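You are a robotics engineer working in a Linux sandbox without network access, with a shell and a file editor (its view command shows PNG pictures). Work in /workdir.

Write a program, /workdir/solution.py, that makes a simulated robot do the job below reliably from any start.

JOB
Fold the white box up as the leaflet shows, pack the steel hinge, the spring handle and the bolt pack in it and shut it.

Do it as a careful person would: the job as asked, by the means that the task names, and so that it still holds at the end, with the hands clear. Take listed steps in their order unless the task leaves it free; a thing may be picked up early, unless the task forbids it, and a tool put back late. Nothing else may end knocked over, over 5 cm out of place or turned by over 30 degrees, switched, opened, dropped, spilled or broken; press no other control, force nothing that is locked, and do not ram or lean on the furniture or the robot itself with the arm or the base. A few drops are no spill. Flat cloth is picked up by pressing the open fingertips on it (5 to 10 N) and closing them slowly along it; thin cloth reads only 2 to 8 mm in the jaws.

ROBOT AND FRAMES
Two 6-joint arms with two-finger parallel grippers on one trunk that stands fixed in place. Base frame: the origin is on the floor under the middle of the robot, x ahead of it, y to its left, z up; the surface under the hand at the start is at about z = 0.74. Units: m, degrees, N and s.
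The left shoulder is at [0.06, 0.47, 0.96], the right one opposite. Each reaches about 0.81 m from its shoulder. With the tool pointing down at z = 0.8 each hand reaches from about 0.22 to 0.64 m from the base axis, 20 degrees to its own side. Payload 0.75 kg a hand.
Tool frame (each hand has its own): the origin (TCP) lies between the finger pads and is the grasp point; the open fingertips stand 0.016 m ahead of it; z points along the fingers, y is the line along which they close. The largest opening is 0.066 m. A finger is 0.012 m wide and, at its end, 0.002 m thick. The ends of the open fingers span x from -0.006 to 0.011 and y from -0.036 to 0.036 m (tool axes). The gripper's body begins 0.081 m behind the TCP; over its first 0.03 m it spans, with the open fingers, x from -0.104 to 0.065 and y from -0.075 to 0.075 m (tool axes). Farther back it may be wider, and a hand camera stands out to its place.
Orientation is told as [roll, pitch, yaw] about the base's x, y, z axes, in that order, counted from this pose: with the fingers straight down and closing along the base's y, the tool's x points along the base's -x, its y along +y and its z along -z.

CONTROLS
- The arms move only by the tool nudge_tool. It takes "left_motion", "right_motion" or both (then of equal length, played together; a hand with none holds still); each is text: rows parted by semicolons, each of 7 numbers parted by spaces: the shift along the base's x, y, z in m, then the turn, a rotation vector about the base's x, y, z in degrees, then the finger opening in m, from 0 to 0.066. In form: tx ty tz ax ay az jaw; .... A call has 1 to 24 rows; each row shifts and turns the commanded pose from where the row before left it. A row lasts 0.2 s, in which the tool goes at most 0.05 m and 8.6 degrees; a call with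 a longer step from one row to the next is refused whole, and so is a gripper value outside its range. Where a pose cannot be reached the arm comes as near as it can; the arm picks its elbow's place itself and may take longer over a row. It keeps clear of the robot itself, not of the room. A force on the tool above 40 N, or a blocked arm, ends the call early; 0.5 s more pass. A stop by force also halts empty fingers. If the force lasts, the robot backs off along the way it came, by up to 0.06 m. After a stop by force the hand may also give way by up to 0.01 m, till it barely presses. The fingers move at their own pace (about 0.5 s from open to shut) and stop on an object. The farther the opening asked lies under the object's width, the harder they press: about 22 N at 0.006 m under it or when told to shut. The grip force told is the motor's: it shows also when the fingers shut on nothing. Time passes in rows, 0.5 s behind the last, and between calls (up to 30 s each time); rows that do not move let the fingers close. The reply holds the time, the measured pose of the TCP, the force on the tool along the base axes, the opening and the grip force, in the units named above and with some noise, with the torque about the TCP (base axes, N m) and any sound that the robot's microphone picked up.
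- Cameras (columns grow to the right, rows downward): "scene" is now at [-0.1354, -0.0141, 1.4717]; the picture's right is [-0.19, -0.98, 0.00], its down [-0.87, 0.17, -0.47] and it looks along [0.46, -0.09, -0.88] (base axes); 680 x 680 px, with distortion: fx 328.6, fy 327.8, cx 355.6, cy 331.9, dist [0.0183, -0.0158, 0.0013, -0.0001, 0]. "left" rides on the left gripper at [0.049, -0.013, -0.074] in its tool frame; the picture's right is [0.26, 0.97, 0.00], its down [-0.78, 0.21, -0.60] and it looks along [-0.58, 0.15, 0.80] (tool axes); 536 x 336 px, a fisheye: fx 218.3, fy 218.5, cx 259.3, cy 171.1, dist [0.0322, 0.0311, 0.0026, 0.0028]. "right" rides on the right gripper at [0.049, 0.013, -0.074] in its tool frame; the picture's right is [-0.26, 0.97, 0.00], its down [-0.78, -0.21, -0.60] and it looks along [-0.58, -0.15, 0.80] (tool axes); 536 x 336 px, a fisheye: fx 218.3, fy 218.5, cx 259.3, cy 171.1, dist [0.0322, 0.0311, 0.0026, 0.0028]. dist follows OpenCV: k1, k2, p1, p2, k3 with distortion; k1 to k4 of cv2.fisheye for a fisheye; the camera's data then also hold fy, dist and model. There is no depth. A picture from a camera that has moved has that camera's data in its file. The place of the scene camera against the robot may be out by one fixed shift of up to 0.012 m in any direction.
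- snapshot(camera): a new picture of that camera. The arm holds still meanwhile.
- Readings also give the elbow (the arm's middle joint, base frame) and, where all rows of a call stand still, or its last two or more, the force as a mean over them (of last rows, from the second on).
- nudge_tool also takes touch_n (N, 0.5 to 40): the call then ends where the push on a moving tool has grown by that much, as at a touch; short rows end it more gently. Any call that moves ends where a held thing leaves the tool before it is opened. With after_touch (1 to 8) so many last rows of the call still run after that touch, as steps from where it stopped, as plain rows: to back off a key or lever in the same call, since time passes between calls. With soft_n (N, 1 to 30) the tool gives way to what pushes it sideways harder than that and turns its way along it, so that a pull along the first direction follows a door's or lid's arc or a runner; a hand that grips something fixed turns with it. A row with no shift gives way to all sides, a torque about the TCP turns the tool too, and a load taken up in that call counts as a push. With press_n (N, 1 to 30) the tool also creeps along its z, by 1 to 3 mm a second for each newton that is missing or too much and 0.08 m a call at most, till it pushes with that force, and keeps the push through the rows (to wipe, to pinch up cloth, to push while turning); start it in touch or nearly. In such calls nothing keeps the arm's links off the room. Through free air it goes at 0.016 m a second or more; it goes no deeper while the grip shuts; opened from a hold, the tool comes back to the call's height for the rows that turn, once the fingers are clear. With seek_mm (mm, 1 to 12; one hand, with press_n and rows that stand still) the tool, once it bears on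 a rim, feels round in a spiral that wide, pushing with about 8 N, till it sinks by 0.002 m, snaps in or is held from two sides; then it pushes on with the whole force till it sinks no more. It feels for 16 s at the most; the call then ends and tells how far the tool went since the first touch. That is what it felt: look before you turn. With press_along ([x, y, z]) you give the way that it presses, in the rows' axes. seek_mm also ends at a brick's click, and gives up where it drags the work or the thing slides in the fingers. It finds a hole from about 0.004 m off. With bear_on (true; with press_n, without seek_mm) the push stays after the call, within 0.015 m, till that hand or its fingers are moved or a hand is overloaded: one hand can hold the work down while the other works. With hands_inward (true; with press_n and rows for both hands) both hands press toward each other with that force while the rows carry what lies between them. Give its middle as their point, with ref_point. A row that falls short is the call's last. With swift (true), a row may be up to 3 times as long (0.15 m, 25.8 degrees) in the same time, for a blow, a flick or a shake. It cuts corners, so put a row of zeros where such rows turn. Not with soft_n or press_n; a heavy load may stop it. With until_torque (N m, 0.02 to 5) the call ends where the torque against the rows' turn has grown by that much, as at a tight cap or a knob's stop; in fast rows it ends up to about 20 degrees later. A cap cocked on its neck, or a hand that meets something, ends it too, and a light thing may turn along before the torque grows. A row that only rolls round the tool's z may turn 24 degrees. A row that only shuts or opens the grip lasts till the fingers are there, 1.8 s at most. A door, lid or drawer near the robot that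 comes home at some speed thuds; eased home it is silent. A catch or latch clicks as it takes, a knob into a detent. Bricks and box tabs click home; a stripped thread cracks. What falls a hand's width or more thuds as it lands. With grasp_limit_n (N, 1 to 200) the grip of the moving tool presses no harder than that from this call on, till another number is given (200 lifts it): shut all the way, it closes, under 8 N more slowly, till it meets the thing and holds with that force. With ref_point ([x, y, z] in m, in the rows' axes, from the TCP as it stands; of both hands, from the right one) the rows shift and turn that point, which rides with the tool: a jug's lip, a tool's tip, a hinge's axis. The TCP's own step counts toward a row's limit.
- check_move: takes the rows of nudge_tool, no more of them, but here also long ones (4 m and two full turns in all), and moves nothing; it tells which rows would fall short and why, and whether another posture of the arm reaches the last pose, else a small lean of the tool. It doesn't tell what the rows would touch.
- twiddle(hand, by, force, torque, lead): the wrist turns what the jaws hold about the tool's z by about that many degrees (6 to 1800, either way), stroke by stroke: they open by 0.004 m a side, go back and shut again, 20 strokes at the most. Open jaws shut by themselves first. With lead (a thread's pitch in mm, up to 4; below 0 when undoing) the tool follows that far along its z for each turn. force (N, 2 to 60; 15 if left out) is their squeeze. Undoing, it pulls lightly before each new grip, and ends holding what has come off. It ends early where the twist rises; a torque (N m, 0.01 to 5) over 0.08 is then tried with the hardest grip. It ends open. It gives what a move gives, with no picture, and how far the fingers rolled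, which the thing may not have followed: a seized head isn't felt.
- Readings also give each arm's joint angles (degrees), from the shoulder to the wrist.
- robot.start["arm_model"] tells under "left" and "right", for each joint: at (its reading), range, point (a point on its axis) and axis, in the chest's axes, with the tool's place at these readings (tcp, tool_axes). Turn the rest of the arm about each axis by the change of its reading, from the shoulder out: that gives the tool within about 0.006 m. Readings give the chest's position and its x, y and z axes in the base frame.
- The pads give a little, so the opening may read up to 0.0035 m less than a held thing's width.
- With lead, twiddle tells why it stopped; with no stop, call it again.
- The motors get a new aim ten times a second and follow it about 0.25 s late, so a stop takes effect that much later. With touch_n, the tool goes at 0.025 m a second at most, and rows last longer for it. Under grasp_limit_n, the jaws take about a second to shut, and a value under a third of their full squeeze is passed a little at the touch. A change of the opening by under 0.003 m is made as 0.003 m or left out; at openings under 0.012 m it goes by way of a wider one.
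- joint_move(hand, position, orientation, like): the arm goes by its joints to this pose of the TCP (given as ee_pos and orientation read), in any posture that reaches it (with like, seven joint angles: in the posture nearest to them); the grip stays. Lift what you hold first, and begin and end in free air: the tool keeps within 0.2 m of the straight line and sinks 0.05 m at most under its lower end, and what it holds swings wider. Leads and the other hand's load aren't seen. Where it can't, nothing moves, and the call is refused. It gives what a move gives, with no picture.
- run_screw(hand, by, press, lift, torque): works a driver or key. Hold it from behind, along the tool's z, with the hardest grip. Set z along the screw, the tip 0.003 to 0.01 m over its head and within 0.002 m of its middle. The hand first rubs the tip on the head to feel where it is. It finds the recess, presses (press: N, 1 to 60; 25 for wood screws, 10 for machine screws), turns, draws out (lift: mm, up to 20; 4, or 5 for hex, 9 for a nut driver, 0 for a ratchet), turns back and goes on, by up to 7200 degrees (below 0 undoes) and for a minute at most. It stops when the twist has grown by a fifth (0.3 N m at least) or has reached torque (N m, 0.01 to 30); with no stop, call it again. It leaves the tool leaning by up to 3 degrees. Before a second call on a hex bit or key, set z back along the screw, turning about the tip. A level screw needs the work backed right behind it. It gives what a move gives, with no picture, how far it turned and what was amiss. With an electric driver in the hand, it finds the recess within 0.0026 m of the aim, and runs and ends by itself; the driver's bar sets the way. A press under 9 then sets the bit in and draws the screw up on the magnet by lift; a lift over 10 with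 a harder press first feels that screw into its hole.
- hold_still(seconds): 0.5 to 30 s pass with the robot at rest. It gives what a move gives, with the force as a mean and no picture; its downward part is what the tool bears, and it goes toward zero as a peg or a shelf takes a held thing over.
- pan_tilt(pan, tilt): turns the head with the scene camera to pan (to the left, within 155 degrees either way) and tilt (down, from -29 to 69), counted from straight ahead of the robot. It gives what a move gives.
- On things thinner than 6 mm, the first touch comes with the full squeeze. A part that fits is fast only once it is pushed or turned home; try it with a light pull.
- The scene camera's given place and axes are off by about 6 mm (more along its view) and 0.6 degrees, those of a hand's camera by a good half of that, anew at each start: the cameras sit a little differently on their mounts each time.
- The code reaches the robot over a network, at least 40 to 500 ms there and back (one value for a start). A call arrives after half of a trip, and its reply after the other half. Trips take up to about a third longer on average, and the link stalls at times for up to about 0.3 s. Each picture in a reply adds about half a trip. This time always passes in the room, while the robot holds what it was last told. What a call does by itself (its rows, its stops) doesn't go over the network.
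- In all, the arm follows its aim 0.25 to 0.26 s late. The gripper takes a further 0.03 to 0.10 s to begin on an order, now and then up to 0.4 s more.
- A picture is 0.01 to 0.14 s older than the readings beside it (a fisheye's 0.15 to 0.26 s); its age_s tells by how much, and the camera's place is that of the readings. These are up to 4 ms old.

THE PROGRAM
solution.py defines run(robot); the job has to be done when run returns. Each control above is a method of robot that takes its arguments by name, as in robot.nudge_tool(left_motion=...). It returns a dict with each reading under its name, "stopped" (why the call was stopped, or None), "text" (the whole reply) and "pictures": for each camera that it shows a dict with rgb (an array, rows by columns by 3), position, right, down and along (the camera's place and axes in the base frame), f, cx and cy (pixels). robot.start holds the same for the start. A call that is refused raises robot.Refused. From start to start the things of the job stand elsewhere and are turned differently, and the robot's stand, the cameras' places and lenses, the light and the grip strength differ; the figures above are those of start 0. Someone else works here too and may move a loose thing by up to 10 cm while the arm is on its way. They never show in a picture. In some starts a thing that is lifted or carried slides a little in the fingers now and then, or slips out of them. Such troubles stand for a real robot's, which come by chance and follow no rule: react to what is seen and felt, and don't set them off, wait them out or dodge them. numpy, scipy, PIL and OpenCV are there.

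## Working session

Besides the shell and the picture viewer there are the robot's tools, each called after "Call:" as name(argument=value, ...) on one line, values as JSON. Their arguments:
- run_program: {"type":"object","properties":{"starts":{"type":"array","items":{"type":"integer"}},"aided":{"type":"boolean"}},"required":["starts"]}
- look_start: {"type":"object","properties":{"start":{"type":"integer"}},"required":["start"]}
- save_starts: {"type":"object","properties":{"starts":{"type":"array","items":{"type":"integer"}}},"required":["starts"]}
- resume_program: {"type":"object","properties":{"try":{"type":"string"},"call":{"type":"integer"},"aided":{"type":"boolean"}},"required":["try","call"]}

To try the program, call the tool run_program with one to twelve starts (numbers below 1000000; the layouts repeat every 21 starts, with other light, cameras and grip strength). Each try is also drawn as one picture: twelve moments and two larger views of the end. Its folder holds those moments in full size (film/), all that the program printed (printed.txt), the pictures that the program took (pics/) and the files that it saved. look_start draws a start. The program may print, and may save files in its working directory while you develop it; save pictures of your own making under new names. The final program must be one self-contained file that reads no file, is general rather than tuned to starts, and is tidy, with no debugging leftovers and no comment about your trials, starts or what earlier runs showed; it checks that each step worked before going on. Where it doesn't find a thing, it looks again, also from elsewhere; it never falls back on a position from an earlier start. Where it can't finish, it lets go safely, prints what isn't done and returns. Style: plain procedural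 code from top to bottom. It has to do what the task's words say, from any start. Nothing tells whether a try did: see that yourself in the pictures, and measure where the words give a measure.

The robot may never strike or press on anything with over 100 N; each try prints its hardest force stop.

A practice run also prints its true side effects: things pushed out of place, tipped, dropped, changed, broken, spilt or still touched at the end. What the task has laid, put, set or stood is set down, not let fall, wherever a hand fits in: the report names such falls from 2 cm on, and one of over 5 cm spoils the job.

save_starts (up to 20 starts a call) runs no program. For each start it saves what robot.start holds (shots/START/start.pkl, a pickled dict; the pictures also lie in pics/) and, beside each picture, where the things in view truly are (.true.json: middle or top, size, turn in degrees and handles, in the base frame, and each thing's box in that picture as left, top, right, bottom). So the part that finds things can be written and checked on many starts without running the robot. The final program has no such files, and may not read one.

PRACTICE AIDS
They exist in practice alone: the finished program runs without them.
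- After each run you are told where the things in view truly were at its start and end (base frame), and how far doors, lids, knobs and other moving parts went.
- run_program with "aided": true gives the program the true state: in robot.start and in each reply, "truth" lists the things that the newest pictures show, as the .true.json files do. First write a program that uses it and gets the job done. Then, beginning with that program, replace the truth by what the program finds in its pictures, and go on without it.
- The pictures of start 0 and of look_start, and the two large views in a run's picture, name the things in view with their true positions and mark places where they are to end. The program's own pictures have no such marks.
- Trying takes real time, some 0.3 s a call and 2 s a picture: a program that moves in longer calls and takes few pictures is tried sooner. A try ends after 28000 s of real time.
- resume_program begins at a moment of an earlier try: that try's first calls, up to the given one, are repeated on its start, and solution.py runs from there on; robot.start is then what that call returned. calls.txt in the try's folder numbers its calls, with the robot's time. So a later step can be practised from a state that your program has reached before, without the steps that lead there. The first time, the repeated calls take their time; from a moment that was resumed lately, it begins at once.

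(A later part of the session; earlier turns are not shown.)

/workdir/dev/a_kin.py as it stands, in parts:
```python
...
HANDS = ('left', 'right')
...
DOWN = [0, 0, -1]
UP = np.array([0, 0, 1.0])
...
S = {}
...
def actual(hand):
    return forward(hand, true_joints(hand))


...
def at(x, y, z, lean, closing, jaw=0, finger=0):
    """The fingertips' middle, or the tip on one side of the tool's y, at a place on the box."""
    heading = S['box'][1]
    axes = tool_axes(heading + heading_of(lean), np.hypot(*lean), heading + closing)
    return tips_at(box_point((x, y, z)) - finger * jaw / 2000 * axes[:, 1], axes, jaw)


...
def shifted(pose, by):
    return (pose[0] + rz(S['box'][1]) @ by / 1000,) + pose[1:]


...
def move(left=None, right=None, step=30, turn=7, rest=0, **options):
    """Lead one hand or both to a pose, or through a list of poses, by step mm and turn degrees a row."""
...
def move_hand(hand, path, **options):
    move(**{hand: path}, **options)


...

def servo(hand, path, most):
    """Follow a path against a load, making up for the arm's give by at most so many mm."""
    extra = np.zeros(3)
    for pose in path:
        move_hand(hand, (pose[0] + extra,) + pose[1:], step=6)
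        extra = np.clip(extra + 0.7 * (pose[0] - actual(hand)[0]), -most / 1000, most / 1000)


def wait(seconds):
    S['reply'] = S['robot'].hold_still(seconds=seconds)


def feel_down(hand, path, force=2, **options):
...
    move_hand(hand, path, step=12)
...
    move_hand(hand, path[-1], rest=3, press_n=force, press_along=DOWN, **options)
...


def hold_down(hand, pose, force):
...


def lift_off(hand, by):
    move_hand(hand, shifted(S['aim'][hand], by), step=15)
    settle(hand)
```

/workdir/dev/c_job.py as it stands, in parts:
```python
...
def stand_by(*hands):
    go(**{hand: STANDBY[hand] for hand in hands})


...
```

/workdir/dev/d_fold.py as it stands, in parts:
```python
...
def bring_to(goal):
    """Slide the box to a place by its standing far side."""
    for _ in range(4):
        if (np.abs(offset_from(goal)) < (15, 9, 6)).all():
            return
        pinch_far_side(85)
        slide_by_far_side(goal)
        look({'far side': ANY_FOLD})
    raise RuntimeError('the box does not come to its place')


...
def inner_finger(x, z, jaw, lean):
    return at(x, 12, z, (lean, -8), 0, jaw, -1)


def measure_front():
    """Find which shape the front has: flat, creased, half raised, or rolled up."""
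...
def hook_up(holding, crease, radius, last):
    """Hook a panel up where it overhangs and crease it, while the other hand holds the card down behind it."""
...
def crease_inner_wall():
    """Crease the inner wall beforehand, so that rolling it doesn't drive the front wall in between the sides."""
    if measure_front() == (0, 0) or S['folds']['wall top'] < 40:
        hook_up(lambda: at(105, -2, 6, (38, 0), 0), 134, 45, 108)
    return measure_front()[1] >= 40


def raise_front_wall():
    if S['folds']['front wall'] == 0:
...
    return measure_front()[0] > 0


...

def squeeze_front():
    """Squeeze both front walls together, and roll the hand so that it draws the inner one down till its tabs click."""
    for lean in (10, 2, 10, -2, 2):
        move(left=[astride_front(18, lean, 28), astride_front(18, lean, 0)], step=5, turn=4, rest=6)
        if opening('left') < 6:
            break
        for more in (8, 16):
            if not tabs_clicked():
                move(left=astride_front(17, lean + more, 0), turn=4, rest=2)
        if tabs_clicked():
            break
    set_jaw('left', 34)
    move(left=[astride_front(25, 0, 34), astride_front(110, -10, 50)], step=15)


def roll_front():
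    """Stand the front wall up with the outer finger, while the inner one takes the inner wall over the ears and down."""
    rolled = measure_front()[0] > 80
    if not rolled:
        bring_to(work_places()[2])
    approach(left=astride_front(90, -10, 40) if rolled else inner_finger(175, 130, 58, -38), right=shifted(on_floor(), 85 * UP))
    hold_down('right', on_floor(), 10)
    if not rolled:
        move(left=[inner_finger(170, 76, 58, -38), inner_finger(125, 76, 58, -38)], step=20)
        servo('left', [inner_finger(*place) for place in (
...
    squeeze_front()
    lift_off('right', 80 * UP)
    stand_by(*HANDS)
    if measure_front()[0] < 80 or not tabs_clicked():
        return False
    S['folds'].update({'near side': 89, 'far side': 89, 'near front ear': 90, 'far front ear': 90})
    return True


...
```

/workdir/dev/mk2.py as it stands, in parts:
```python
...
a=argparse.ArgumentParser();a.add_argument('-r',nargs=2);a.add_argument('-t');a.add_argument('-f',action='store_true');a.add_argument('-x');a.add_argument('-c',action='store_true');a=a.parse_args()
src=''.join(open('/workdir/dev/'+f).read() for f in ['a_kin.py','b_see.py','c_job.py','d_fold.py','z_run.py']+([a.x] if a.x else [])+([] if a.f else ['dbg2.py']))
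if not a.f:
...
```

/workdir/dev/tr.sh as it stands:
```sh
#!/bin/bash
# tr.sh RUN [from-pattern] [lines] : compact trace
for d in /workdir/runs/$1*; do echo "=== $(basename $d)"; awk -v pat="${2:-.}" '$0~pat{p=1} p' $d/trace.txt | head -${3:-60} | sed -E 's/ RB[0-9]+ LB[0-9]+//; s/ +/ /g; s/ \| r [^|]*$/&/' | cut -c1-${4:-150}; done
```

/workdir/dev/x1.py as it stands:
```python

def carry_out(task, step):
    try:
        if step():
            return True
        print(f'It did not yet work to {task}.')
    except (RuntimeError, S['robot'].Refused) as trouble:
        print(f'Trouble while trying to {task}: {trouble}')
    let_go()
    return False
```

Call:
resume_program(try="060_start16", call=229, aided=true)

```text
start 16: the program ran to its end; ended at 559 s after 61 calls; force stops 0; side effects: none; picture: runs/064_start16/film.png
truly, at the start (base frame, m): white box middle [0.364, -0.175, 0.741], turned 151.0 degrees; steel hinge middle [0.519, 0.118, 0.749], turned -107.0 degrees; white box inside top [0.363, -0.177, 0.743], turned 151.0 degrees; spring handle middle [0.594, 0.061, 0.752], turned -119.0 degrees; bolt pack middle [0.602, -0.201, 0.75], turned -149.0 degrees; white box right front ear middle [0.316, -0.027, 0.741], turned to -0.0 degrees (shut 90.0, open 0.0); white box inner wall middle [0.444, -0.028, 0.741], turned to -0.0 degrees (shut 90.0, open 0.0); white box wall top middle [0.43, -0.054, 0.741], turned to -0.0 degrees (shut 90.0, open 0.0); white box front wall middle [0.415, -0.08, 0.741], turned to -0.0 degrees (shut 90.0, open 0.0); white box back wall middle [0.312, -0.27, 0.741], turned to -0.0 degrees (shut 90.0, open 0.0); white box left back ear middle [0.411, -0.324, 0.741], turned to 0.0 degrees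 (shut 90.0, open 0.0); white box right side middle [0.264, -0.121, 0.741], turned to -0.0 degrees (shut 90.0, open 0.0); white box left side middle [0.463, -0.23, 0.741], turned to -0.0 degrees (shut 90.0, open 0.0); white box lid middle [0.262, -0.361, 0.741], turned to 0.0 degrees (shut 90.0, open 0.0); white box left lid wing middle [0.351, -0.413, 0.741], turned to 0.0 degrees (shut 90.0, open 0.0); white box right back ear middle [0.213, -0.216, 0.741], turned to 0.0 degrees (shut 90.0, open 0.0)
truly, at the end (base frame, m): white box middle [0.385, 0.01, 0.741], turned 164.0 degrees; steel hinge middle [0.597, 0.211, 0.749], turned -26.0 degrees; white box inside top [0.385, 0.009, 0.743], turned 164.0 degrees; spring handle middle [0.645, 0.262, 0.752], turned -20.0 degrees; bolt pack middle [0.602, -0.201, 0.75], turned -149.0 degrees; white box lid flap middle [0.302, -0.288, 0.742], turned to 0.0 degrees (shut 90.0, open 0.0); white box right front ear middle [0.351, 0.101, 0.768], turned to 89.6 degrees (shut 90.0, open 0.0); white box wall top middle [0.406, 0.086, 0.795], turned to 81.0 degrees (shut 90.0, open 0.0); white box lid middle [0.328, -0.193, 0.741], turned to -0.0 degrees (shut 90.0, open 0.0); white box front wall middle [0.407, 0.089, 0.768], turned to 89.5 degrees (shut 90.0, open 0.0); white box inner wall middle [0.405, 0.082, 0.769], turned to 98.2 degrees (shut 90.0, open 0.0); white box left lid wing middle [0.426, -0.224, 0.742], turned to 0.3 degrees (shut 90.0, open 0.0); white box right lid wing middle [0.229, -0.169, 0.742], turned to 0.5 degrees (shut 90.0, open 0.0); white box right side middle [0.302, 0.034, 0.768], turned to 89.5 degrees (shut 90.0, open 0.0); white box left front ear middle [0.462, 0.07, 0.768], turned to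 89.6 degrees (shut 90.0, open 0.0); leaflet middle [0.641, -0.374, 0.873], turned -134.0 degrees
truly, parts that move: white box right front ear turns from 90 (shut) to 0 (open) degrees: -0 at the start, -0 to 119.3 on the way, 89.6 at the end; white box inner wall turns from 90 (shut) to 0 (open) degrees: -0 at the start, -0 to 106.8 on the way, 98.2 at the end; white box wall top turns from 90 (shut) to 0 (open) degrees: -0 at the start, -0 to 114 on the way, 81 at the end; white box front wall turns from 90 (shut) to 0 (open) degrees: -0 at the start, -0 to 91.7 on the way, 89.5 at the end; white box back wall turns from 90 (shut) to 0 (open) degrees: -0 at the start, -0.2 to 3.3 on the way, -0 at the end; white box left back ear turns from 90 (shut) to 0 (open) degrees: 0 at the start, 0 to 82.4 on the way, 81.9 at the end; white box right side turns from 90 (shut) to 0 (open) degrees: -0 at the start, -0 to 91.2 on the way, 89.5 at the end; white box left side turns from 90 (shut) to 0 (open) degrees: -0 at the start, -0 to 89.8 on the way, 89.3 at the end
end 290 s279 n265 a74 RS90 LS89 RF90 LF90 RB84 LB82 FW90 WT81 IW98 click, click
```

```bash
cd /workdir/dev; ./tr.sh 064 . 80 | grep -v "look s"
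```

```text
=== 064_start16
## == crease_inner_wall 229
## 230 front [0, 0, 0] | s279 n258 a74 RS82 RF80 LF86
231 s279 n258 a74 RS82 LS82 RF80 LF86 | l 231,42,93 e 3,-2,1 F -1,4,2 j0 L-50 | r 102,-0,86 e -2,2,-4 F -10,3,2 j0 L38
233 s280 n257 a74 RS82 LS82 RF80 LF86 | r 105,-1,2 e -0,1,-4 F -10,3,5 j0 L38
234 s285 n255 a74 RS82 LS82 RF80 LF86 | r 111,-2,1 e 6,-0,-5 F -7,3,11 j0 L39
235 s286 n256 a74 RS82 LS82 RF80 LF86 | l 230,40,-28 e 2,-5,0 F 1,3,3 j0 L-49
236 s286 n256 a74 RS82 LS82 RF80 LF86 WT19 IW14 | l 186,32,9 e 7,-5,-2 F 3,-6,-7 j0 L-49
237 s286 n255 a74 RS82 LS82 RF80 LF86 WT113 IW10 | l 118,10,46 e 5,-6,4 F 2,-0,3 j0 L-37
239 s287 n256 a74 RS82 LS82 RF80 LF86 WT66 | l 215,14,117 e 2,-2,4 F -1,-6,-3 j0 L-38
240 s281 n258 a74 RS82 LS82 RF80 LF86 WT66 | r 101,-0,53 e -4,1,-33 F 0,-0,-4 j0 L37
242 s281 n258 a74 RS82 LS82 RF80 LF86 WT66 | l 265,153,227 e 2,0,7 F -0,-4,-0 j66 L-3 | r -410,-32,241 e 2,2,1 F 3,-4,0 j66 L9
## 243 front [0, 55, 8] | s281 n258 a74 RS82 LS82 RF80 LF86 WT66
## == raise_front_wall 243
244 s281 n258 a74 RS82 LS82 RF80 LF86 WT66 | l 229,41,92 e 1,-3,0 F -1,5,2 j0 L-50 | r -51,-6,88 e -1,-2,-3 F -5,3,2 j0 L27
246 s281 n258 a74 RS82 LS82 RF80 LF86 WT66 | r -52,-4,3 e -2,-0,-3 F -5,3,3 j0 L27
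247 s286 n257 a74 RS82 LS82 RF80 LF86 WT66 | r -46,-6,1 e 4,-2,-5 F -10,3,16 j0 L28
248 s286 n257 a74 RS82 LS82 RF80 LF86 WT66 | l 229,41,-28 e 0,-3,1 F 0,3,3 j0 L-50
249 s287 n257 a74 TILT3 RS82 LS82 RF80 LF86 FW15 WT66 BW3 | l 132,35,9 e 6,-3,-2 F 2,-4,-9 j0 L-48
250 s289 n262 a72 TILT3 RS79 LS82 RF92 LF88 FW83 WT64 BW3 | l 94,15,48 e 10,-8,1 F 3,-5,-4 j0 L-40
252 s289 n261 a73 RS79 LS84 RF80 LF86 FW48 WT62 | l 186,19,122 e 1,-3,5 F 0,-6,-2 j0 L-41
253 s286 n261 a73 RS79 LS82 RF80 LF86 FW47 WT62 | r -52,-3,69 e -1,1,-17 F 0,0,-4 j0 L27
255 s286 n261 a73 RS79 LS82 RF80 LF86 FW47 WT62 | l 266,150,227 e 3,-2,7 F -1,-3,1 j66 L-3 | r -413,-27,242 e -0,3,2 F 3,-4,1 j66 L9
## 256 front [50, 55, 8] | s286 n261 a73 RS79 LS82 RF80 LF86 FW47 WT62
## == roll_front 256
## 257 front [50, 55, 8] | s286 n261 a73 RS79 LS82 RF80 LF86 FW47 WT62
258 s286 n261 a73 RS79 LS82 RF80 LF86 FW47 WT62 | r -36,-90,85 e -1,4,-6 F -7,4,1 j50 L19
260 s286 n261 a73 RS79 LS82 RF80 LF86 FW47 WT62 | r -37,-87,17 e -2,1,-4 F 1,-1,2 j50 L20
261 s285 n258 a73 RS79 LS84 RF80 LF86 FW47 WT62 | r -37,-86,16 e -2,2,-5 F -1,0,6 j2 L20
262 s273 n256 a77 RS79 LS84 RF80 LF86 FW47 WT62 | r -38,-84,16 e -3,4,-5 F -7,5,1 j2 L19
263 s273 n256 a77 RS79 LS82 RF80 LF86 FW47 WT62 | r -37,-84,17 e -2,4,-4 F -3,3,0 j30 L19
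264 s273 n256 a77 RS79 LS82 RF80 LF86 FW47 WT62 | r -37,-91,83 e -2,3,-8 F 1,-1,-4 j30 L19
265 s273 n256 a77 RS79 LS82 RF80 LF86 FW47 WT62 | r -408,-9,240 e 1,-0,0 F 3,-3,2 j66 L8
267 s273 n256 a77 RS79 LS82 RF80 LF86 FW47 WT62 | l 199,5,116 e 1,-6,4 F 0,3,0 j58 L-37 | r -50,-2,90 e -0,2,-1 F -5,2,1 j0 L28
269 s273 n256 a77 RS79 LS82 RF80 LF86 FW47 WT62 | r -51,-3,3 e -1,2,-3 F -4,2,3 j0 L28
270 s276 n255 a77 RS79 LS82 RF80 LF86 FW47 WT62 | r -48,-3,2 e 2,1,-4 F -7,3,14 j0 L28
271 s276 n255 a77 RS79 LS82 RF80 LF86 FW47 WT62 | l 149,7,61 e 1,-4,3 F 1,3,2 j58 L-38
272 s276 n255 a77 RS79 LS82 RF80 LF86 FW52 WT67 | l 123,4,62 e -0,-6,4 F 2,4,3 j58 L-38
273 s276 n255 a77 RS79 LS82 RF82 LF86 FW61 WT76 IW2 | l 103,7,59 e 2,-8,4 F 3,3,3 j58 L-38
274 s277 n256 a77 RS78 LS82 RF93 LF87 FW74 WT80 IW2 | l 82,10,55 e 2,-7,2 F 3,3,3 j58 L-38
275 s277 n256 a77 RS79 LS82 RF103 LF96 FW81 WT78 IW3 | l 70,9,54 e 7,-9,3 F 6,5,4 j55 L-38
276 s278 n255 a77 RS82 LS84 RF114 LF107 FW88 WT78 IW3 | l 64,8,50 e 5,-10,5 F 4,3,5 j55 L-33
277 s278 n255 a77 RS84 LS85 RF119 LF111 FW92 WT73 IW12 | l 63,8,47 e 2,-10,10 F 7,5,12 j52 L-27
278 s277 n256 a77 RS87 LS87 RF118 LF111 FW91 WT72 IW20 | l 64,7,46 e 0,-11,17 F 12,11,19 j48 L-21
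279 s277 n256 a77 RS89 LS88 RF117 LF110 FW91 WT64 IW36 | l 64,7,47 e -4,-12,23 F 10,12,23 j44 L-13
280 s277 n256 a77 RS91 LS88 RF114 LF108 FW91 WT51 IW58 | l 66,6,45 e -8,-14,27 F 8,10,26 j39 L-7
281 s278 n255 a77 RS89 LS90 RF90 LF90 FW88 WT88 IW62 | l 74,18,20 e -6,-3,5 F 1,4,4 j32 L2
282 s281 n261 a75 TILT2 RS89 LS89 RF92 LF92 FW91 WT77 IW89 BW2 | l 79,6,23 e 1,-2,5 F 10,9,7 j19 L10
283 s281 n265 a74 TILT1 RS90 LS89 RF90 LF90 FW90 WT73 IW107 | l 84,1,22 e 6,-7,5 F 12,8,7 j15 L18
## !! 284 ['heard: click, click']
284 s281 n266 a74 TILT2 RS90 LS89 RF90 LF90 FW90 WT80 IW101 BW2 | l 86,0,23 e 7,-8,6 F 15,10,9 j20 L26
285 s281 n266 a74 RS90 LS89 RF90 LF90 FW90 WT80 IW99 | l 81,2,20 e 3,-5,3 F 8,5,3 j34 L26
286 s281 n266 a74 RS90 LS89 RF90 LF90 FW90 WT81 IW98 | l 78,8,111 e -0,-0,1 F -4,-6,-2 j50 L-10
287 s279 n265 a74 RS90 LS89 RF90 LF90 FW90 WT81 IW98 | r -53,-2,72 e -2,2,-14 F 0,1,-5 j0 L27
289 s279 n265 a74 RS90 LS89 RF90 LF90 FW90 WT81 IW98 | l 271,135,226 e -3,-1,6 F -2,-4,0 j66 L-3 | r -409,-14,243 e -0,3,2 F 2,-3,2 j66 L8
## 290 front [90, 80, 100] | s279 n265 a74 RS90 LS89 RF90 LF90 FW90 WT81 IW98
## end 290 s279 n265 a74 RS90 LS89 RF90 LF90 FW90 WT81 IW98 click, click
```

```bash
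cd /workdir/dev; python3 - <<'E'
s=open('d_fold.py').read()
old=s[s.index("        servo('left', [inner_finger(*place) for place in (\n"):s.index("    squeeze_front()\n    lift_off('right', 80 * UP)\n    stand_by(*HANDS)\n    if measure_front()")]
new='''        servo('left', [inner_finger(*place) for place in (
            (100, 76, 58, -38), (80, 75, 58, -38), (64, 72, 58, -36), (60, 64, 56, -32), (58, 55, 52, -27), (57, 46, 48, -20),
            (56, 37, 43, -12), (57, 29, 37, -5), (60, 22, 32, 2))], 8)
'''
s=s.replace(old,new)
s=s.replace("134, 45, 118)","134, 45, 108)").replace("hook_up(on_floor, 83, 44, 88)","hook_up(lambda: at(15, -4, 6, (30, 8), -10), 83, 44, 88)")
s=s.replace("< (12, 8, 4)).all()","< (15, 9, 6)).all()")
open('d_fold.py','w').write(s)
s=open('a_kin.py').read()
old=s[s.index("def feel_down("):s.index("def lift_off(")]
new='''def feel_down(hand, path, force=2, **options):
    """Follow a path to just above a surface, then sink till the hand bears on it. Gives how far it crept sideways."""
    move_hand(hand, path, step=12)
    before = actual(hand)[0]
    move_hand(hand, path[-1], rest=3, press_n=force, press_along=DOWN, **options)
    return (actual(hand)[0] - before) * (1, 1, 0)


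def hold_down(hand, pose, force):
    """From above, press the fingertips on the card at the pose and keep up the push; the card creeps along with them."""
    creep = feel_down(hand, [shifted(pose, 20 * UP), pose], force, bear_on=True)
    S['box'] = S['box'][0] + 0.8 * creep, S['box'][1]


'''
s=s.replace(old,new)
open('a_kin.py','w').write(s)
E
./mk2.py -r 060_start9,060_start16,060_start15,060_start19 roll_front -t crease_inner_wall,raise_front_wall,roll_front -x x1.py
```

```text
try 060_start9 call 287 546.0
try 060_start16 call 229 432.3
try 060_start15 call 222 427.1
try 060_start19 call 440 802.3
```

Call:
resume_program(try="060_start16", call=229, aided=true)

```text
start 16: the program ran to its end; ended at 540 s after 52 calls; force stops 1, the hardest at 40 N; side effects: none; picture: runs/065_start16/film.png
truly, at the start (base frame, m): white box middle [0.364, -0.175, 0.741], turned 151.0 degrees; steel hinge middle [0.519, 0.118, 0.749], turned -107.0 degrees; white box inside top [0.363, -0.177, 0.743], turned 151.0 degrees; spring handle middle [0.594, 0.061, 0.752], turned -119.0 degrees; bolt pack middle [0.602, -0.201, 0.75], turned -149.0 degrees; white box right front ear middle [0.316, -0.027, 0.741], turned to -0.0 degrees (shut 90.0, open 0.0); white box inner wall middle [0.444, -0.028, 0.741], turned to -0.0 degrees (shut 90.0, open 0.0); white box wall top middle [0.43, -0.054, 0.741], turned to -0.0 degrees (shut 90.0, open 0.0); white box front wall middle [0.415, -0.08, 0.741], turned to -0.0 degrees (shut 90.0, open 0.0); white box back wall middle [0.312, -0.27, 0.741], turned to -0.0 degrees (shut 90.0, open 0.0); white box left back ear middle [0.411, -0.324, 0.741], turned to 0.0 degrees (shut 90.0, open 0.0);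 white box right side middle [0.264, -0.121, 0.741], turned to -0.0 degrees (shut 90.0, open 0.0); white box left side middle [0.463, -0.23, 0.741], turned to -0.0 degrees (shut 90.0, open 0.0); white box lid middle [0.262, -0.361, 0.741], turned to 0.0 degrees (shut 90.0, open 0.0); white box left lid wing middle [0.351, -0.413, 0.741], turned to 0.0 degrees (shut 90.0, open 0.0); white box right back ear middle [0.213, -0.216, 0.741], turned to 0.0 degrees (shut 90.0, open 0.0)
truly, at the end (base frame, m): white box middle [0.386, 0.019, 0.741], turned 162.0 degrees; steel hinge middle [0.597, 0.211, 0.749], turned -26.0 degrees; white box inside top [0.385, 0.017, 0.743], turned 162.0 degrees; spring handle middle [0.645, 0.262, 0.752], turned -20.0 degrees; bolt pack middle [0.602, -0.201, 0.75], turned -149.0 degrees; white box lid flap middle [0.292, -0.277, 0.741], turned to 0.0 degrees (shut 90.0, open 0.0); white box inner wall middle [0.418, 0.119, 0.813], turned to 1.4 degrees (shut 90.0, open 0.0); white box right front ear middle [0.353, 0.116, 0.772], turned to 80.6 degrees (shut 90.0, open 0.0); white box wall top middle [0.421, 0.128, 0.785], turned to 58.2 degrees (shut 90.0, open 0.0); white box front wall middle [0.416, 0.113, 0.762], turned to 49.5 degrees (shut 90.0, open 0.0); white box lid middle [0.322, -0.183, 0.742], turned to -0.2 degrees (shut 90.0, open 0.0); white box left lid wing middle [0.419, -0.217, 0.742], turned to 0.3 degrees (shut 90.0, open 0.0); white box right side middle [0.3, 0.046, 0.768], turned to 82.2 degrees (shut 90.0, open 0.0); white box right lid wing middle [0.223, -0.155, 0.742], turned to 0.5 degrees (shut 90.0, open 0.0); white box left front ear middle [0.469, 0.077, 0.772], turned to 85.7 degrees (shut 90.0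, open 0.0); leaflet middle [0.641, -0.374, 0.873], turned -134.0 degrees
truly, parts that move: white box right front ear turns from 90 (shut) to 0 (open) degrees: -0 at the start, -0 to 116.4 on the way, 80.6 at the end; white box inner wall turns from 90 (shut) to 0 (open) degrees: -0 at the start, -0 to 13.7 on the way, 1.4 at the end; white box wall top turns from 90 (shut) to 0 (open) degrees: -0 at the start, -0 to 100 on the way, 58.2 at the end; white box front wall turns from 90 (shut) to 0 (open) degrees: -0 at the start, -0 to 89.3 on the way, 49.5 at the end; white box back wall turns from 90 (shut) to 0 (open) degrees: -0 at the start, -0.1 to 0.1 on the way, 0.1 at the end; white box left back ear turns from 90 (shut) to 0 (open) degrees: 0 at the start, 0 to 82.5 on the way, 82.4 at the end; white box right side turns from 90 (shut) to 0 (open) degrees: -0 at the start, -0 to 91.5 on the way, 82.2 at the end; white box left side turns from 90 (shut) to 0 (open) degrees: -0 at the start, -0 to 91 on the way, 82.1 at the end
   !! 271 ['stopped in row 1 (left hand): the force on the tool passed its limit at 40 N ']
Trouble while trying to roll_front: stopped in row 1 (left hand): the force on the tool passed its limit at 40 N 
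FAILED roll_front
end 281 s286 n260 a72 RS82 LS82 RF81 LF86 RB84 LB82 FW50 WT58
```

```bash
cd /workdir/dev; ./tr.sh 065 "== raise_front" 80 | grep -v "look s"
```

```text
=== 065_start16
## == raise_front_wall 243
244 s280 n257 a74 RS82 LS82 RF80 LF86 WT57 | l 230,42,94 e 2,-3,2 F -0,4,2 j0 L-50 | r 14,-5,88 e -1,-1,-3 F -6,3,1 j0 L29
246 s280 n257 a74 RS82 LS82 RF80 LF86 WT57 | r 14,-5,3 e -0,-1,-3 F -6,4,3 j0 L29
247 s286 n256 a74 RS82 LS82 RF80 LF86 WT57 | r 21,-6,2 e 6,-2,-4 F -11,3,14 j0 L31
248 s286 n256 a74 RS82 LS82 RF80 LF86 WT57 | l 224,42,-27 e 1,-4,1 F 0,4,3 j0 L-49
249 s287 n256 a73 RS82 LS82 RF80 LF86 FW19 WT60 | l 131,36,8 e 4,-2,-3 F 2,-4,-8 j0 L-49
250 s288 n259 a72 RS79 LS82 RF91 LF88 FW84 WT56 | l 92,16,48 e 7,-6,1 F 1,-5,-4 j0 L-40
252 s289 n258 a72 RS79 LS82 RF80 LF86 FW48 WT56 | l 185,19,122 e 1,-4,5 F -1,-5,-3 j0 L-41
253 s285 n258 a72 RS79 LS82 RF80 LF86 FW47 WT56 | r 7,-3,63 e -2,-0,-23 F 1,0,-4 j0 L29
255 s285 n258 a72 RS79 LS82 RF80 LF86 FW47 WT56 | l 258,151,228 e 1,-3,8 F -2,-5,1 j66 L-3 | r -421,-31,242 e -3,1,2 F 2,-3,1 j66 L9
## 256 front [42, 55, 8] | s285 n258 a72 RS79 LS82 RF80 LF86 FW47 WT56
## == roll_front 256
## 257 front [42, 55, 8] | s285 n258 a72 RS79 LS82 RF80 LF86 FW47 WT56
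258 s285 n258 a72 RS79 LS82 RF80 LF86 FW47 WT56 | l 200,6,115 e 2,-5,3 F 1,5,1 j58 L-38 | r -49,-3,89 e 1,1,-2 F -5,3,2 j0 L27
260 s286 n259 a72 RS79 LS82 RF80 LF86 FW47 WT56 | r -52,-2,2 e -1,2,-4 F -4,2,4 j0 L28
261 s288 n258 a72 RS79 LS82 RF80 LF86 FW47 WT56 | r -48,-3,2 e 2,1,-4 F -9,3,13 j0 L28
262 s288 n257 a72 RS79 LS82 RF80 LF86 FW47 WT56 | l 149,6,61 e 1,-4,3 F 0,5,2 j58 L-38
263 s288 n257 a72 RS79 LS82 RF80 LF86 FW53 WT60 | l 125,3,62 e 2,-8,4 F 1,2,2 j58 L-38
264 s288 n257 a72 RS78 LS82 RF82 LF86 FW62 WT72 IW2 | l 105,8,58 e 3,-8,4 F 1,-1,4 j58 L-38
265 s288 n257 a73 RS78 LS82 RF87 LF86 FW72 WT75 IW3 | l 91,10,56 e 5,-8,4 F 4,4,3 j58 L-36
266 s289 n258 a73 RS80 LS82 RF101 LF95 FW80 WT77 IW5 | l 80,10,52 e 1,-8,7 F 3,5,6 j55 L-32
267 s289 n258 a73 RS84 LS85 RF111 LF104 FW85 WT80 IW8 | l 74,10,48 e -6,-8,11 F 1,2,9 j53 L-28
268 s289 n258 a73 RS89 LS89 RF113 LF106 FW86 WT86 IW10 | l 72,10,46 e -11,-9,16 F -1,3,14 j49 L-22
269 s289 n258 a73 RS92 LS91 RF116 LF111 FW89 WT86 IW12 | l 68,10,46 e -15,-9,22 F 2,8,21 j44 L-14
270 s289 n258 a73 RS92 LS91 RF116 LF111 FW89 WT85 IW14 | l 66,10,49 e -15,-8,30 F 7,15,30 j39 L-7
## !! 271 ['stopped in row 1 (left hand): the force on the tool passed its limit at 40 N (the readings are from after the stop); the commanded pose is
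## Trouble while trying to roll_front: stopped in row 1 (left hand): the force on the tool passed its limit at 40 N (the readings are from after the s
272 s290 n259 a72 RS88 LS89 RF99 LF90 FW88 WT86 IW5 | l 63,3,56 e -3,-4,4 F -0,-3,1 j54 L-5
273 s290 n259 a72 RS82 LS82 RF81 LF86 FW50 WT58 | l 68,16,120 e -2,-1,10 F -3,-4,-3 j54 L-5
274 s290 n259 a72 RS82 LS82 RF81 LF86 FW50 WT58 | l 68,16,120 e -2,-1,10 F -4,-5,-2 j54 L-5
276 s290 n259 a72 RS82 LS82 RF81 LF86 FW50 WT58 | l 251,167,227 e -0,4,7 F -1,-4,0 j66 L-3
277 s286 n260 a72 RS82 LS82 RF81 LF86 FW50 WT58 | r -46,-4,6 e 3,-1,4 F -1,0,3 j15 L29
278 s286 n260 a72 RS82 LS82 RF81 LF86 FW50 WT58 | r -76,-10,61 e 2,1,7 F 6,-4,-4 j15 L29
279 s286 n260 a72 RS82 LS82 RF81 LF86 FW50 WT58 | r -75,-13,111 e 3,-2,5 F 0,0,-3 j15 L29
281 s286 n260 a72 RS82 LS82 RF81 LF86 FW50 WT58 | r -421,-38,243 e -2,1,3 F 2,-3,1 j66 L9
## FAILED roll_front
## end 281 s286 n260 a72 RS82 LS82 RF81 LF86 FW50 WT58 
```

```bash
cd /workdir/dev; python3 - <<'E'
s=open('d_fold.py').read()
old=s[s.index("        move(left=[inner_finger(170, 76"):s.index("    squeeze_front()\n    lift_off('right', 80 * UP)\n    stand_by(*HANDS)\n    if measure_front()")]
new='''        move(left=[inner_finger(x, 88, 60, -47) for x in (170, 110)], step=20)
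        servo('left', [inner_finger(*place) for place in (
            (80, 88, 60, -47), (58, 88, 60, -47), (47, 87, 60, -47), (46, 84, 58, -45), (46, 75, 55, -38), (43, 64, 54, -28),
            (42, 54, 53, -20), (44, 44, 50, -13), (49, 34, 44, -6), (55, 26, 37, 0), (60, 21, 31, 4))])
'''
s=s.replace(old,new).replace("inner_finger(175, 130, 58, -38)","inner_finger(175, 135, 60, -47)")
open('d_fold.py','w').write(s)
s=open('a_kin.py').read()
old=s[s.index("def servo("):s.index("def wait(")]
new='''def servo(hand, path):
    """Follow a path against a light load, making up for the arm's give."""
    extra, most = np.zeros(3), np.array([0.012, 0.012, 0.005])
    for pose in path:
        move_hand(hand, (pose[0] + extra,) + pose[1:], step=6)
        lag = pose[0] - actual(hand)[0]
        if np.linalg.norm(lag) > 0.024:
            raise RuntimeError('the hand is held up')
        extra = np.clip(extra + 0.7 * lag, -most, most)


'''
s=s.replace(old,new)
open('a_kin.py','w').write(s)
E
./mk2.py -r 065_start16 roll_front -t roll_front -x x1.py
```

```text
try 065_start16 call 256 504.7
```

Call:
resume_program(try="065_start16", call=256, aided=true)

```text
start 16: the program ran to its end; ended at 540 s after 25 calls; force stops 0; side effects: none; picture: runs/066_start16/film.png
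truly, at the start (base frame, m): white box middle [0.364, -0.175, 0.741], turned 151.0 degrees; steel hinge middle [0.519, 0.118, 0.749], turned -107.0 degrees; white box inside top [0.363, -0.177, 0.743], turned 151.0 degrees; spring handle middle [0.594, 0.061, 0.752], turned -119.0 degrees; bolt pack middle [0.602, -0.201, 0.75], turned -149.0 degrees; white box right front ear middle [0.316, -0.027, 0.741], turned to -0.0 degrees (shut 90.0, open 0.0); white box inner wall middle [0.444, -0.028, 0.741], turned to -0.0 degrees (shut 90.0, open 0.0); white box wall top middle [0.43, -0.054, 0.741], turned to -0.0 degrees (shut 90.0, open 0.0); white box front wall middle [0.415, -0.08, 0.741], turned to -0.0 degrees (shut 90.0, open 0.0); white box back wall middle [0.312, -0.27, 0.741], turned to -0.0 degrees (shut 90.0, open 0.0); white box left back ear middle [0.411, -0.324, 0.741], turned to 0.0 degrees (shut 90.0, open 0.0); white box right side middle [0.264, -0.121, 0.741], turned to -0.0 degrees (shut 90.0, open 0.0); white box left side middle [0.463, -0.23, 0.741], turned to -0.0 degrees (shut 90.0, open 0.0); white box lid middle [0.262, -0.361, 0.741], turned to 0.0 degrees (shut 90.0, open 0.0); white box left lid wing middle [0.351, -0.413, 0.741], turned to 0.0 degrees (shut 90.0, open 0.0); white box right back ear middle [0.213, -0.216, 0.741], turned to 0.0 degrees (shut 90.0, open 0.0)
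truly, at the end (base frame, m): white box middle [0.391, 0.02, 0.741], turned 161.0 degrees; steel hinge middle [0.597, 0.211, 0.749], turned -26.0 degrees; white box inside top [0.391, 0.018, 0.743], turned 161.0 degrees; spring handle middle [0.645, 0.262, 0.752], turned -20.0 degrees; bolt pack middle [0.602, -0.201, 0.75], turned -149.0 degrees; white box lid flap middle [0.291, -0.273, 0.742], turned to 0.0 degrees (shut 90.0, open 0.0); white box right front ear middle [0.362, 0.113, 0.768], turned to 89.6 degrees (shut 90.0, open 0.0); white box wall top middle [0.417, 0.094, 0.795], turned to 79.8 degrees (shut 90.0, open 0.0); white box front wall middle [0.418, 0.097, 0.768], turned to 89.6 degrees (shut 90.0, open 0.0); white box inner wall middle [0.415, 0.09, 0.77], turned to 99.3 degrees (shut 90.0, open 0.0); white box lid middle [0.323, -0.18, 0.742], turned to -0.0 degrees (shut 90.0, open 0.0); white box left lid wing middle [0.418, -0.217, 0.742], turned to 0.3 degrees (shut 90.0, open 0.0); white box right side middle [0.309, 0.048, 0.768], turned to 89.0 degrees (shut 90.0, open 0.0); white box right lid wing middle [0.225, -0.15, 0.742], turned to 0.5 degrees (shut 90.0, open 0.0); white box left front ear middle [0.471, 0.075, 0.769], turned to 89.6 degrees (shut 90.0, open 0.0); leaflet middle [0.641, -0.374, 0.873], turned -134.0 degrees
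truly, parts that move: white box right front ear turns from 90 (shut) to 0 (open) degrees: -0 at the start, -0 to 108.7 on the way, 89.6 at the end; white box inner wall turns from 90 (shut) to 0 (open) degrees: -0 at the start, -0 to 109.9 on the way, 99.3 at the end; white box wall top turns from 90 (shut) to 0 (open) degrees: -0 at the start, -0 to 100 on the way, 79.8 at the end; white box front wall turns from 90 (shut) to 0 (open) degrees: -0 at the start, -0 to 91 on the way, 89.6 at the end; white box back wall turns from 90 (shut) to 0 (open) degrees: -0 at the start, -0.1 to 0.9 on the way, 0 at the end; white box left back ear turns from 90 (shut) to 0 (open) degrees: 0 at the start, 0 to 83.6 on the way, 82.9 at the end; white box right side turns from 90 (shut) to 0 (open) degrees: -0 at the start, -0 to 89.1 on the way, 89 at the end; white box left side turns from 90 (shut) to 0 (open) degrees: -0 at the start, -0 to 88.8 on the way, 88.8 at the end
end 281 s291 n262 a71 RS89 LS89 RF90 LF90 RB84 LB83 FW90 WT80 IW99 click, click
```

```bash
cd /workdir/dev; ./tr.sh 066 . 80 | grep -v "look s"
```

```text
=== 066_start16
## == roll_front 256
## 257 front [42, 55, 8] | s285 n258 a72 RS79 RF80 LF86 FW47 WT56
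258 s285 n258 a72 RS79 LS82 RF80 LF86 FW47 WT56 | l 198,6,114 e 2,-4,1 F -0,4,2 j60 L-46 | r -49,-3,89 e 1,1,-2 F -6,2,2 j0 L28
260 s286 n259 a72 RS79 LS82 RF80 LF86 FW47 WT56 | r -51,-3,2 e -1,1,-4 F -4,1,3 j0 L28
261 s288 n257 a72 RS79 LS82 RF80 LF86 FW47 WT56 | r -48,-4,2 e 2,-0,-4 F -9,3,15 j0 L29
262 s289 n258 a72 RS79 LS82 RF80 LF86 FW47 WT56 | l 131,6,69 e 1,-4,3 F 2,4,2 j60 L-47
263 s289 n258 a72 RS79 LS82 RF81 LF86 FW59 WT64 | l 104,4,68 e 4,-6,2 F 2,4,2 j60 L-46
264 s289 n258 a72 RS78 LS82 RF84 LF86 FW69 WT69 IW2 | l 80,7,66 e 4,-7,2 F 2,4,2 j60 L-46
265 s289 n258 a72 RS78 LS81 RF87 LF87 FW78 WT63 IW2 | l 72,8,66 e 9,-9,3 F 3,5,3 j60 L-46
266 s289 n258 a72 RS78 LS81 RF93 LF89 FW82 WT62 IW2 | l 69,9,63 e 10,-9,2 F 2,-1,-4 j57 L-44
267 s289 n258 a72 RS79 LS82 RF100 LF95 FW87 WT63 IW3 | l 65,10,61 e 7,-9,5 F 2,-1,-2 j54 L-38
268 s289 n258 a72 RS83 LS84 RF106 LF100 FW89 WT71 IW7 | l 61,11,54 e 2,-9,7 F 1,-2,0 j54 L-28
269 s289 n258 a72 RS85 LS86 RF108 LF102 FW90 WT72 IW15 | l 60,11,50 e -3,-9,10 F 3,2,8 j52 L-21
270 s289 n258 a73 RS87 LS86 RF109 LF103 FW91 WT68 IW26 | l 60,11,48 e -8,-9,15 F 1,3,12 j50 L-14
271 s289 n258 a73 RS86 LS86 RF93 LF99 FW90 WT53 IW60 | l 65,11,42 e -12,-9,15 F -0,1,9 j45 L-8
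272 s290 n257 a73 RS88 LS88 RF89 LF89 FW88 WT78 IW66 | l 74,17,27 e -9,-4,6 F -0,4,4 j38 L-1
273 s290 n257 a73 RS88 LS88 RF90 LF89 FW88 WT81 IW74 | l 75,17,22 e -10,-1,5 F 1,7,3 j31 L3
274 s293 n262 a71 RS89 LS89 RF90 LF90 FW90 WT70 IW110 | l 81,4,21 e 3,-4,3 F 4,3,5 j10 L10
## !! 275 ['heard: click, click']
275 s293 n263 a71 TILT1 RS89 LS89 RF90 LF90 FW90 WT80 IW101 | l 83,2,22 e 5,-6,5 F 9,8,8 j15 L18
276 s293 n263 a71 RS89 LS89 RF90 LF90 FW90 WT80 IW100 | l 76,5,19 e -2,-2,2 F 2,3,2 j34 L18
277 s293 n263 a71 RS89 LS89 RF90 LF90 FW90 WT80 IW99 | l 76,7,112 e -2,-1,2 F -3,-6,-2 j50 L-10
278 s291 n262 a71 RS89 LS89 RF90 LF90 FW90 WT80 IW99 | r -53,-1,69 e -0,2,-17 F -0,0,-4 j0 L27
280 s291 n262 a71 RS89 LS89 RF90 LF90 FW90 WT80 IW99 | l 252,162,226 e 1,-1,6 F -1,-4,1 j66 L-3 | r -421,-37,241 e -2,1,1 F 3,-3,1 j66 L9
## 281 front [90, 80, 100] | s291 n262 a71 RS89 LS89 RF90 LF90 FW90 WT80 IW99
## end 281 s291 n262 a71 RS89 LS89 RF90 LF90 FW90 WT80 IW99 click, click
```

```bash
cd /workdir/dev; ./tr.sh 060_start9 "== raise_far" 34 165; ./tr.sh 060_start15 "== raise_far" 17 165
```

```text
=== 060_start9
## == raise_far_side 139
## 140 look s -0,-0,-0 LS~0 | s269 n262 a52 
## 141 look s -0,0,-0 | s269 n262 a52 
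142 s269 n262 a52 | l 64,113,63 e -1,-5,3 F 1,4,1 j0 | r -37,-143,77 e -2,-0,-4 F -7,4,2 j66
144 s269 n262 a52 | l 64,114,14 e -1,-3,2 F -0,-1,2 j0 | r -37,-143,27 e -2,0,-4 F -7,3,3 j66
145 s269 n262 a52 TILT3 | l 64,116,-1 e -1,-2,1 F 1,4,3 j0
146 s267 n257 a51 TILT3 RS-2 | r -37,-105,27 e -2,-6,-4 F 6,-6,-2 j66
147 s264 n233 a51 TILT5 LS14 | r -36,-99,27 e -1,-0,-4 F 8,-4,1 j6
148 s264 n234 a51 LS18 | l 64,115,95 e -1,-3,5 F -1,-1,-4 j0 | r -36,-101,12 e -1,-1,-3 F 4,-3,7 j7
## !! 149 ['stopped in row 14 (right hand): the held thing left the tool; the commanded pose is now the measured one']
150 s260 n212 a52 LS11 | r -32,-88,26 e 3,1,6 F -6,1,2 j0
150 s260 n212 a52 LS11 | r -32,-88,26 e 3,1,6 F -6,1,2 j0
151 s260 n212 a52 LS11 | r -33,-88,26 e 2,-0,4 F -8,-0,1 j0
152 s260 n212 a52 LS11 | r -35,-88,25 e 0,0,4 F -3,-0,-0 j30
153 s260 n212 a52 LS11 | r -32,-94,94 e 3,1,2 F -1,1,-4 j30
154 s260 n212 a52 LS11 | r -381,-200,252 e 3,-0,11 F 4,-2,1 j66
155 s260 n212 a52 LS11 | l 137,271,219 e 1,3,-1 F 1,-4,-1 j66
## 156 look s 0,0,-0 LS~12 | s260 n212 a52 LS11
## It did not yet work to raise_far_side.
158 s260 n212 a52 LS11 | l 198,198,224 e 0,-2,4 F -0,4,-1 j66
160 s260 n212 a52 LS11 | r -353,-230,240 e -0,1,-0 F 1,0,3 j66
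## 162 look s 0,0,-0 | s260 n212 a52 LS11
163 s260 n212 a52 LS11 | r 72,-48,41 e -3,2,-6 F -9,-0,2 j30
165 s261 n211 a52 LS11 | r 74,-48,9 e -1,2,-3 F -10,-1,4 j30
166 s262 n212 a52 LS11 | r 75,-48,9 e -0,2,-3 F -7,0,5 j30
167 s281 n209 a53 LS11 | r 98,-47,9 e -2,3,-3 F -12,-0,4 j30
168 s287 n232 a50 LS11 | r 98,-37,9 e 6,24,-3 F 8,4,4 j29
169 s288 n252 a48 LS11 | r 92,-60,9 e 6,26,-3 F 8,4,7 j29
170 s288 n253 a48 LS11 | r 93,-62,9 e 1,-1,-3 F -9,-0,7 j29
171 s286 n254 a47 LS11 | r 78,-62,42 e -3,-1,-15 F 10,0,-3 j30
173 s286 n254 a47 LS11 | r -347,-197,243 e -1,2,3 F 4,-1,2 j66
## 174 look s -0,0,-0 | s286 n254 a47 LS11
175 s286 n254 a47 LS11 | r 73,-48,43 e -2,2,-5 F -10,0,1 j30
177 s288 n254 a47 LS11 | r 73,-47,10 e -2,3,-3 F -10,0,5 j30
=== 060_start15
## == raise_far_side 119
## 120 look s -0,0,0 LS~4 | s252 n245 a48 
## 121 look s -0,-1,-0 | s252 n245 a48 
122 s252 n245 a48 | l 65,113,64 e -0,-4,4 F 1,4,2 j0 | r -38,-143,79 e -3,1,-3 F -5,2,2 j66
124 s252 n245 a48 | l 64,115,14 e -1,-3,2 F 0,-1,2 j0 | r -37,-144,28 e -1,-0,-3 F -6,1,3 j66
125 s252 n245 a48 TILT4 | l 64,115,-2 e -1,-3,2 F -0,2,3 j0
126 s252 n245 a48 TILT5 | r -36,-101,27 e -1,-2,-4 F 6,-3,-4 j66
127 s250 n232 a49 TILT5 RS-2 LS34 | r -36,-98,29 e -1,0,-2 F 4,-1,-0 j2
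128 s250 n233 a49 LS37 | l 65,114,94 e 0,-4,4 F -1,-0,-6 j0 | r -36,-100,18 e -1,-0,3 F -3,-3,15 j3
130 s258 n241 a48 LS85 | r -29,-86,31 e 5,2,10 F 5,0,7 j2
131 s308 n252 a49 LS84 | r -30,-80,31 e 5,8,10 F -10,3,14 j2
132 s308 n252 a49 LS65 | r -35,-90,20 e 0,-2,-2 F -2,-0,1 j30
133 s308 n252 a49 LS65 | r -38,-94,86 e -2,-0,-5 F 1,0,-4 j30
134 s308 n252 a49 LS65 | r -385,-204,243 e -0,0,3 F 3,-2,1 j66
135 s308 n252 a49 LS65 | l 135,263,226 e -1,-1,6 F 1,-5,-0 j66
## 136 look s -0,-0,-0 LS~64 | s308 n252 a49 LS65
## == raise_near_side 136
```

```bash
cd /workdir/dev; awk '/== tow/{p=1} /== raise_near/{p=0} p' ../runs/060_start19/trace.txt | grep -E "^##" | cut -c1-150
```

```text
## == tow 86
## 100 look s 0,0,0  | s256 n314 a61 
## 112 look s 0,0,0  | s264 n266 a68 
## 124 look s 0,0,0  | s268 n265 a67 
## 136 look s 0,0,0  | s266 n264 a66 
## It did not yet work to tow.
## 152 look s 0,0,0  | s268 n262 a65 
## 164 look s 0,0,0  | s268 n262 a64 
## 176 look s 0,0,0  | s269 n262 a63 
## 188 look s 0,0,0  | s269 n260 a62 
## 200 look s 0,0,0  | s271 n258 a61 
## It did not yet work to tow.
## 216 look s 0,0,0  | s271 n257 a61 
## == second_survey 216
##     cal views [9, 13] base 2.3,-0.7,-0.5 edge 0.190
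## == raise_far_side 259
## 260 look s 0,0,-0 LS~0 | s271 n257 a61 
## 261 look s 0,0,-0  | s271 n257 a61 
##    !! 269 ['stopped in row 7 (right hand): the held thing left the tool; the commanded pose is now the measured one']
## 276 look s 0,1,1 LS~0 | s255 n208 a61 
## It did not yet work to raise_far_side.
## 282 look s 0,1,1  | s255 n208 a61 
## 294 look s 0,0,1  | s277 n253 a53 
##    !! 302 ['stopped in row 12 (right hand): the held thing left the tool; the commanded pose is now the measured one']
## 309 look s -0,1,0 LS~8 | s271 n200 a54 LS10
## It did not yet work to raise_far_side.
## 315 look s -0,1,0  | s271 n200 a54 LS10
## 327 look s 0,0,1  | s285 n250 a46 LS10
## 339 look s -0,0,0  | s279 n243 a47 LS10
## 354 look s -1,0,0 LS~64 | s311 n247 a49 LS65
```

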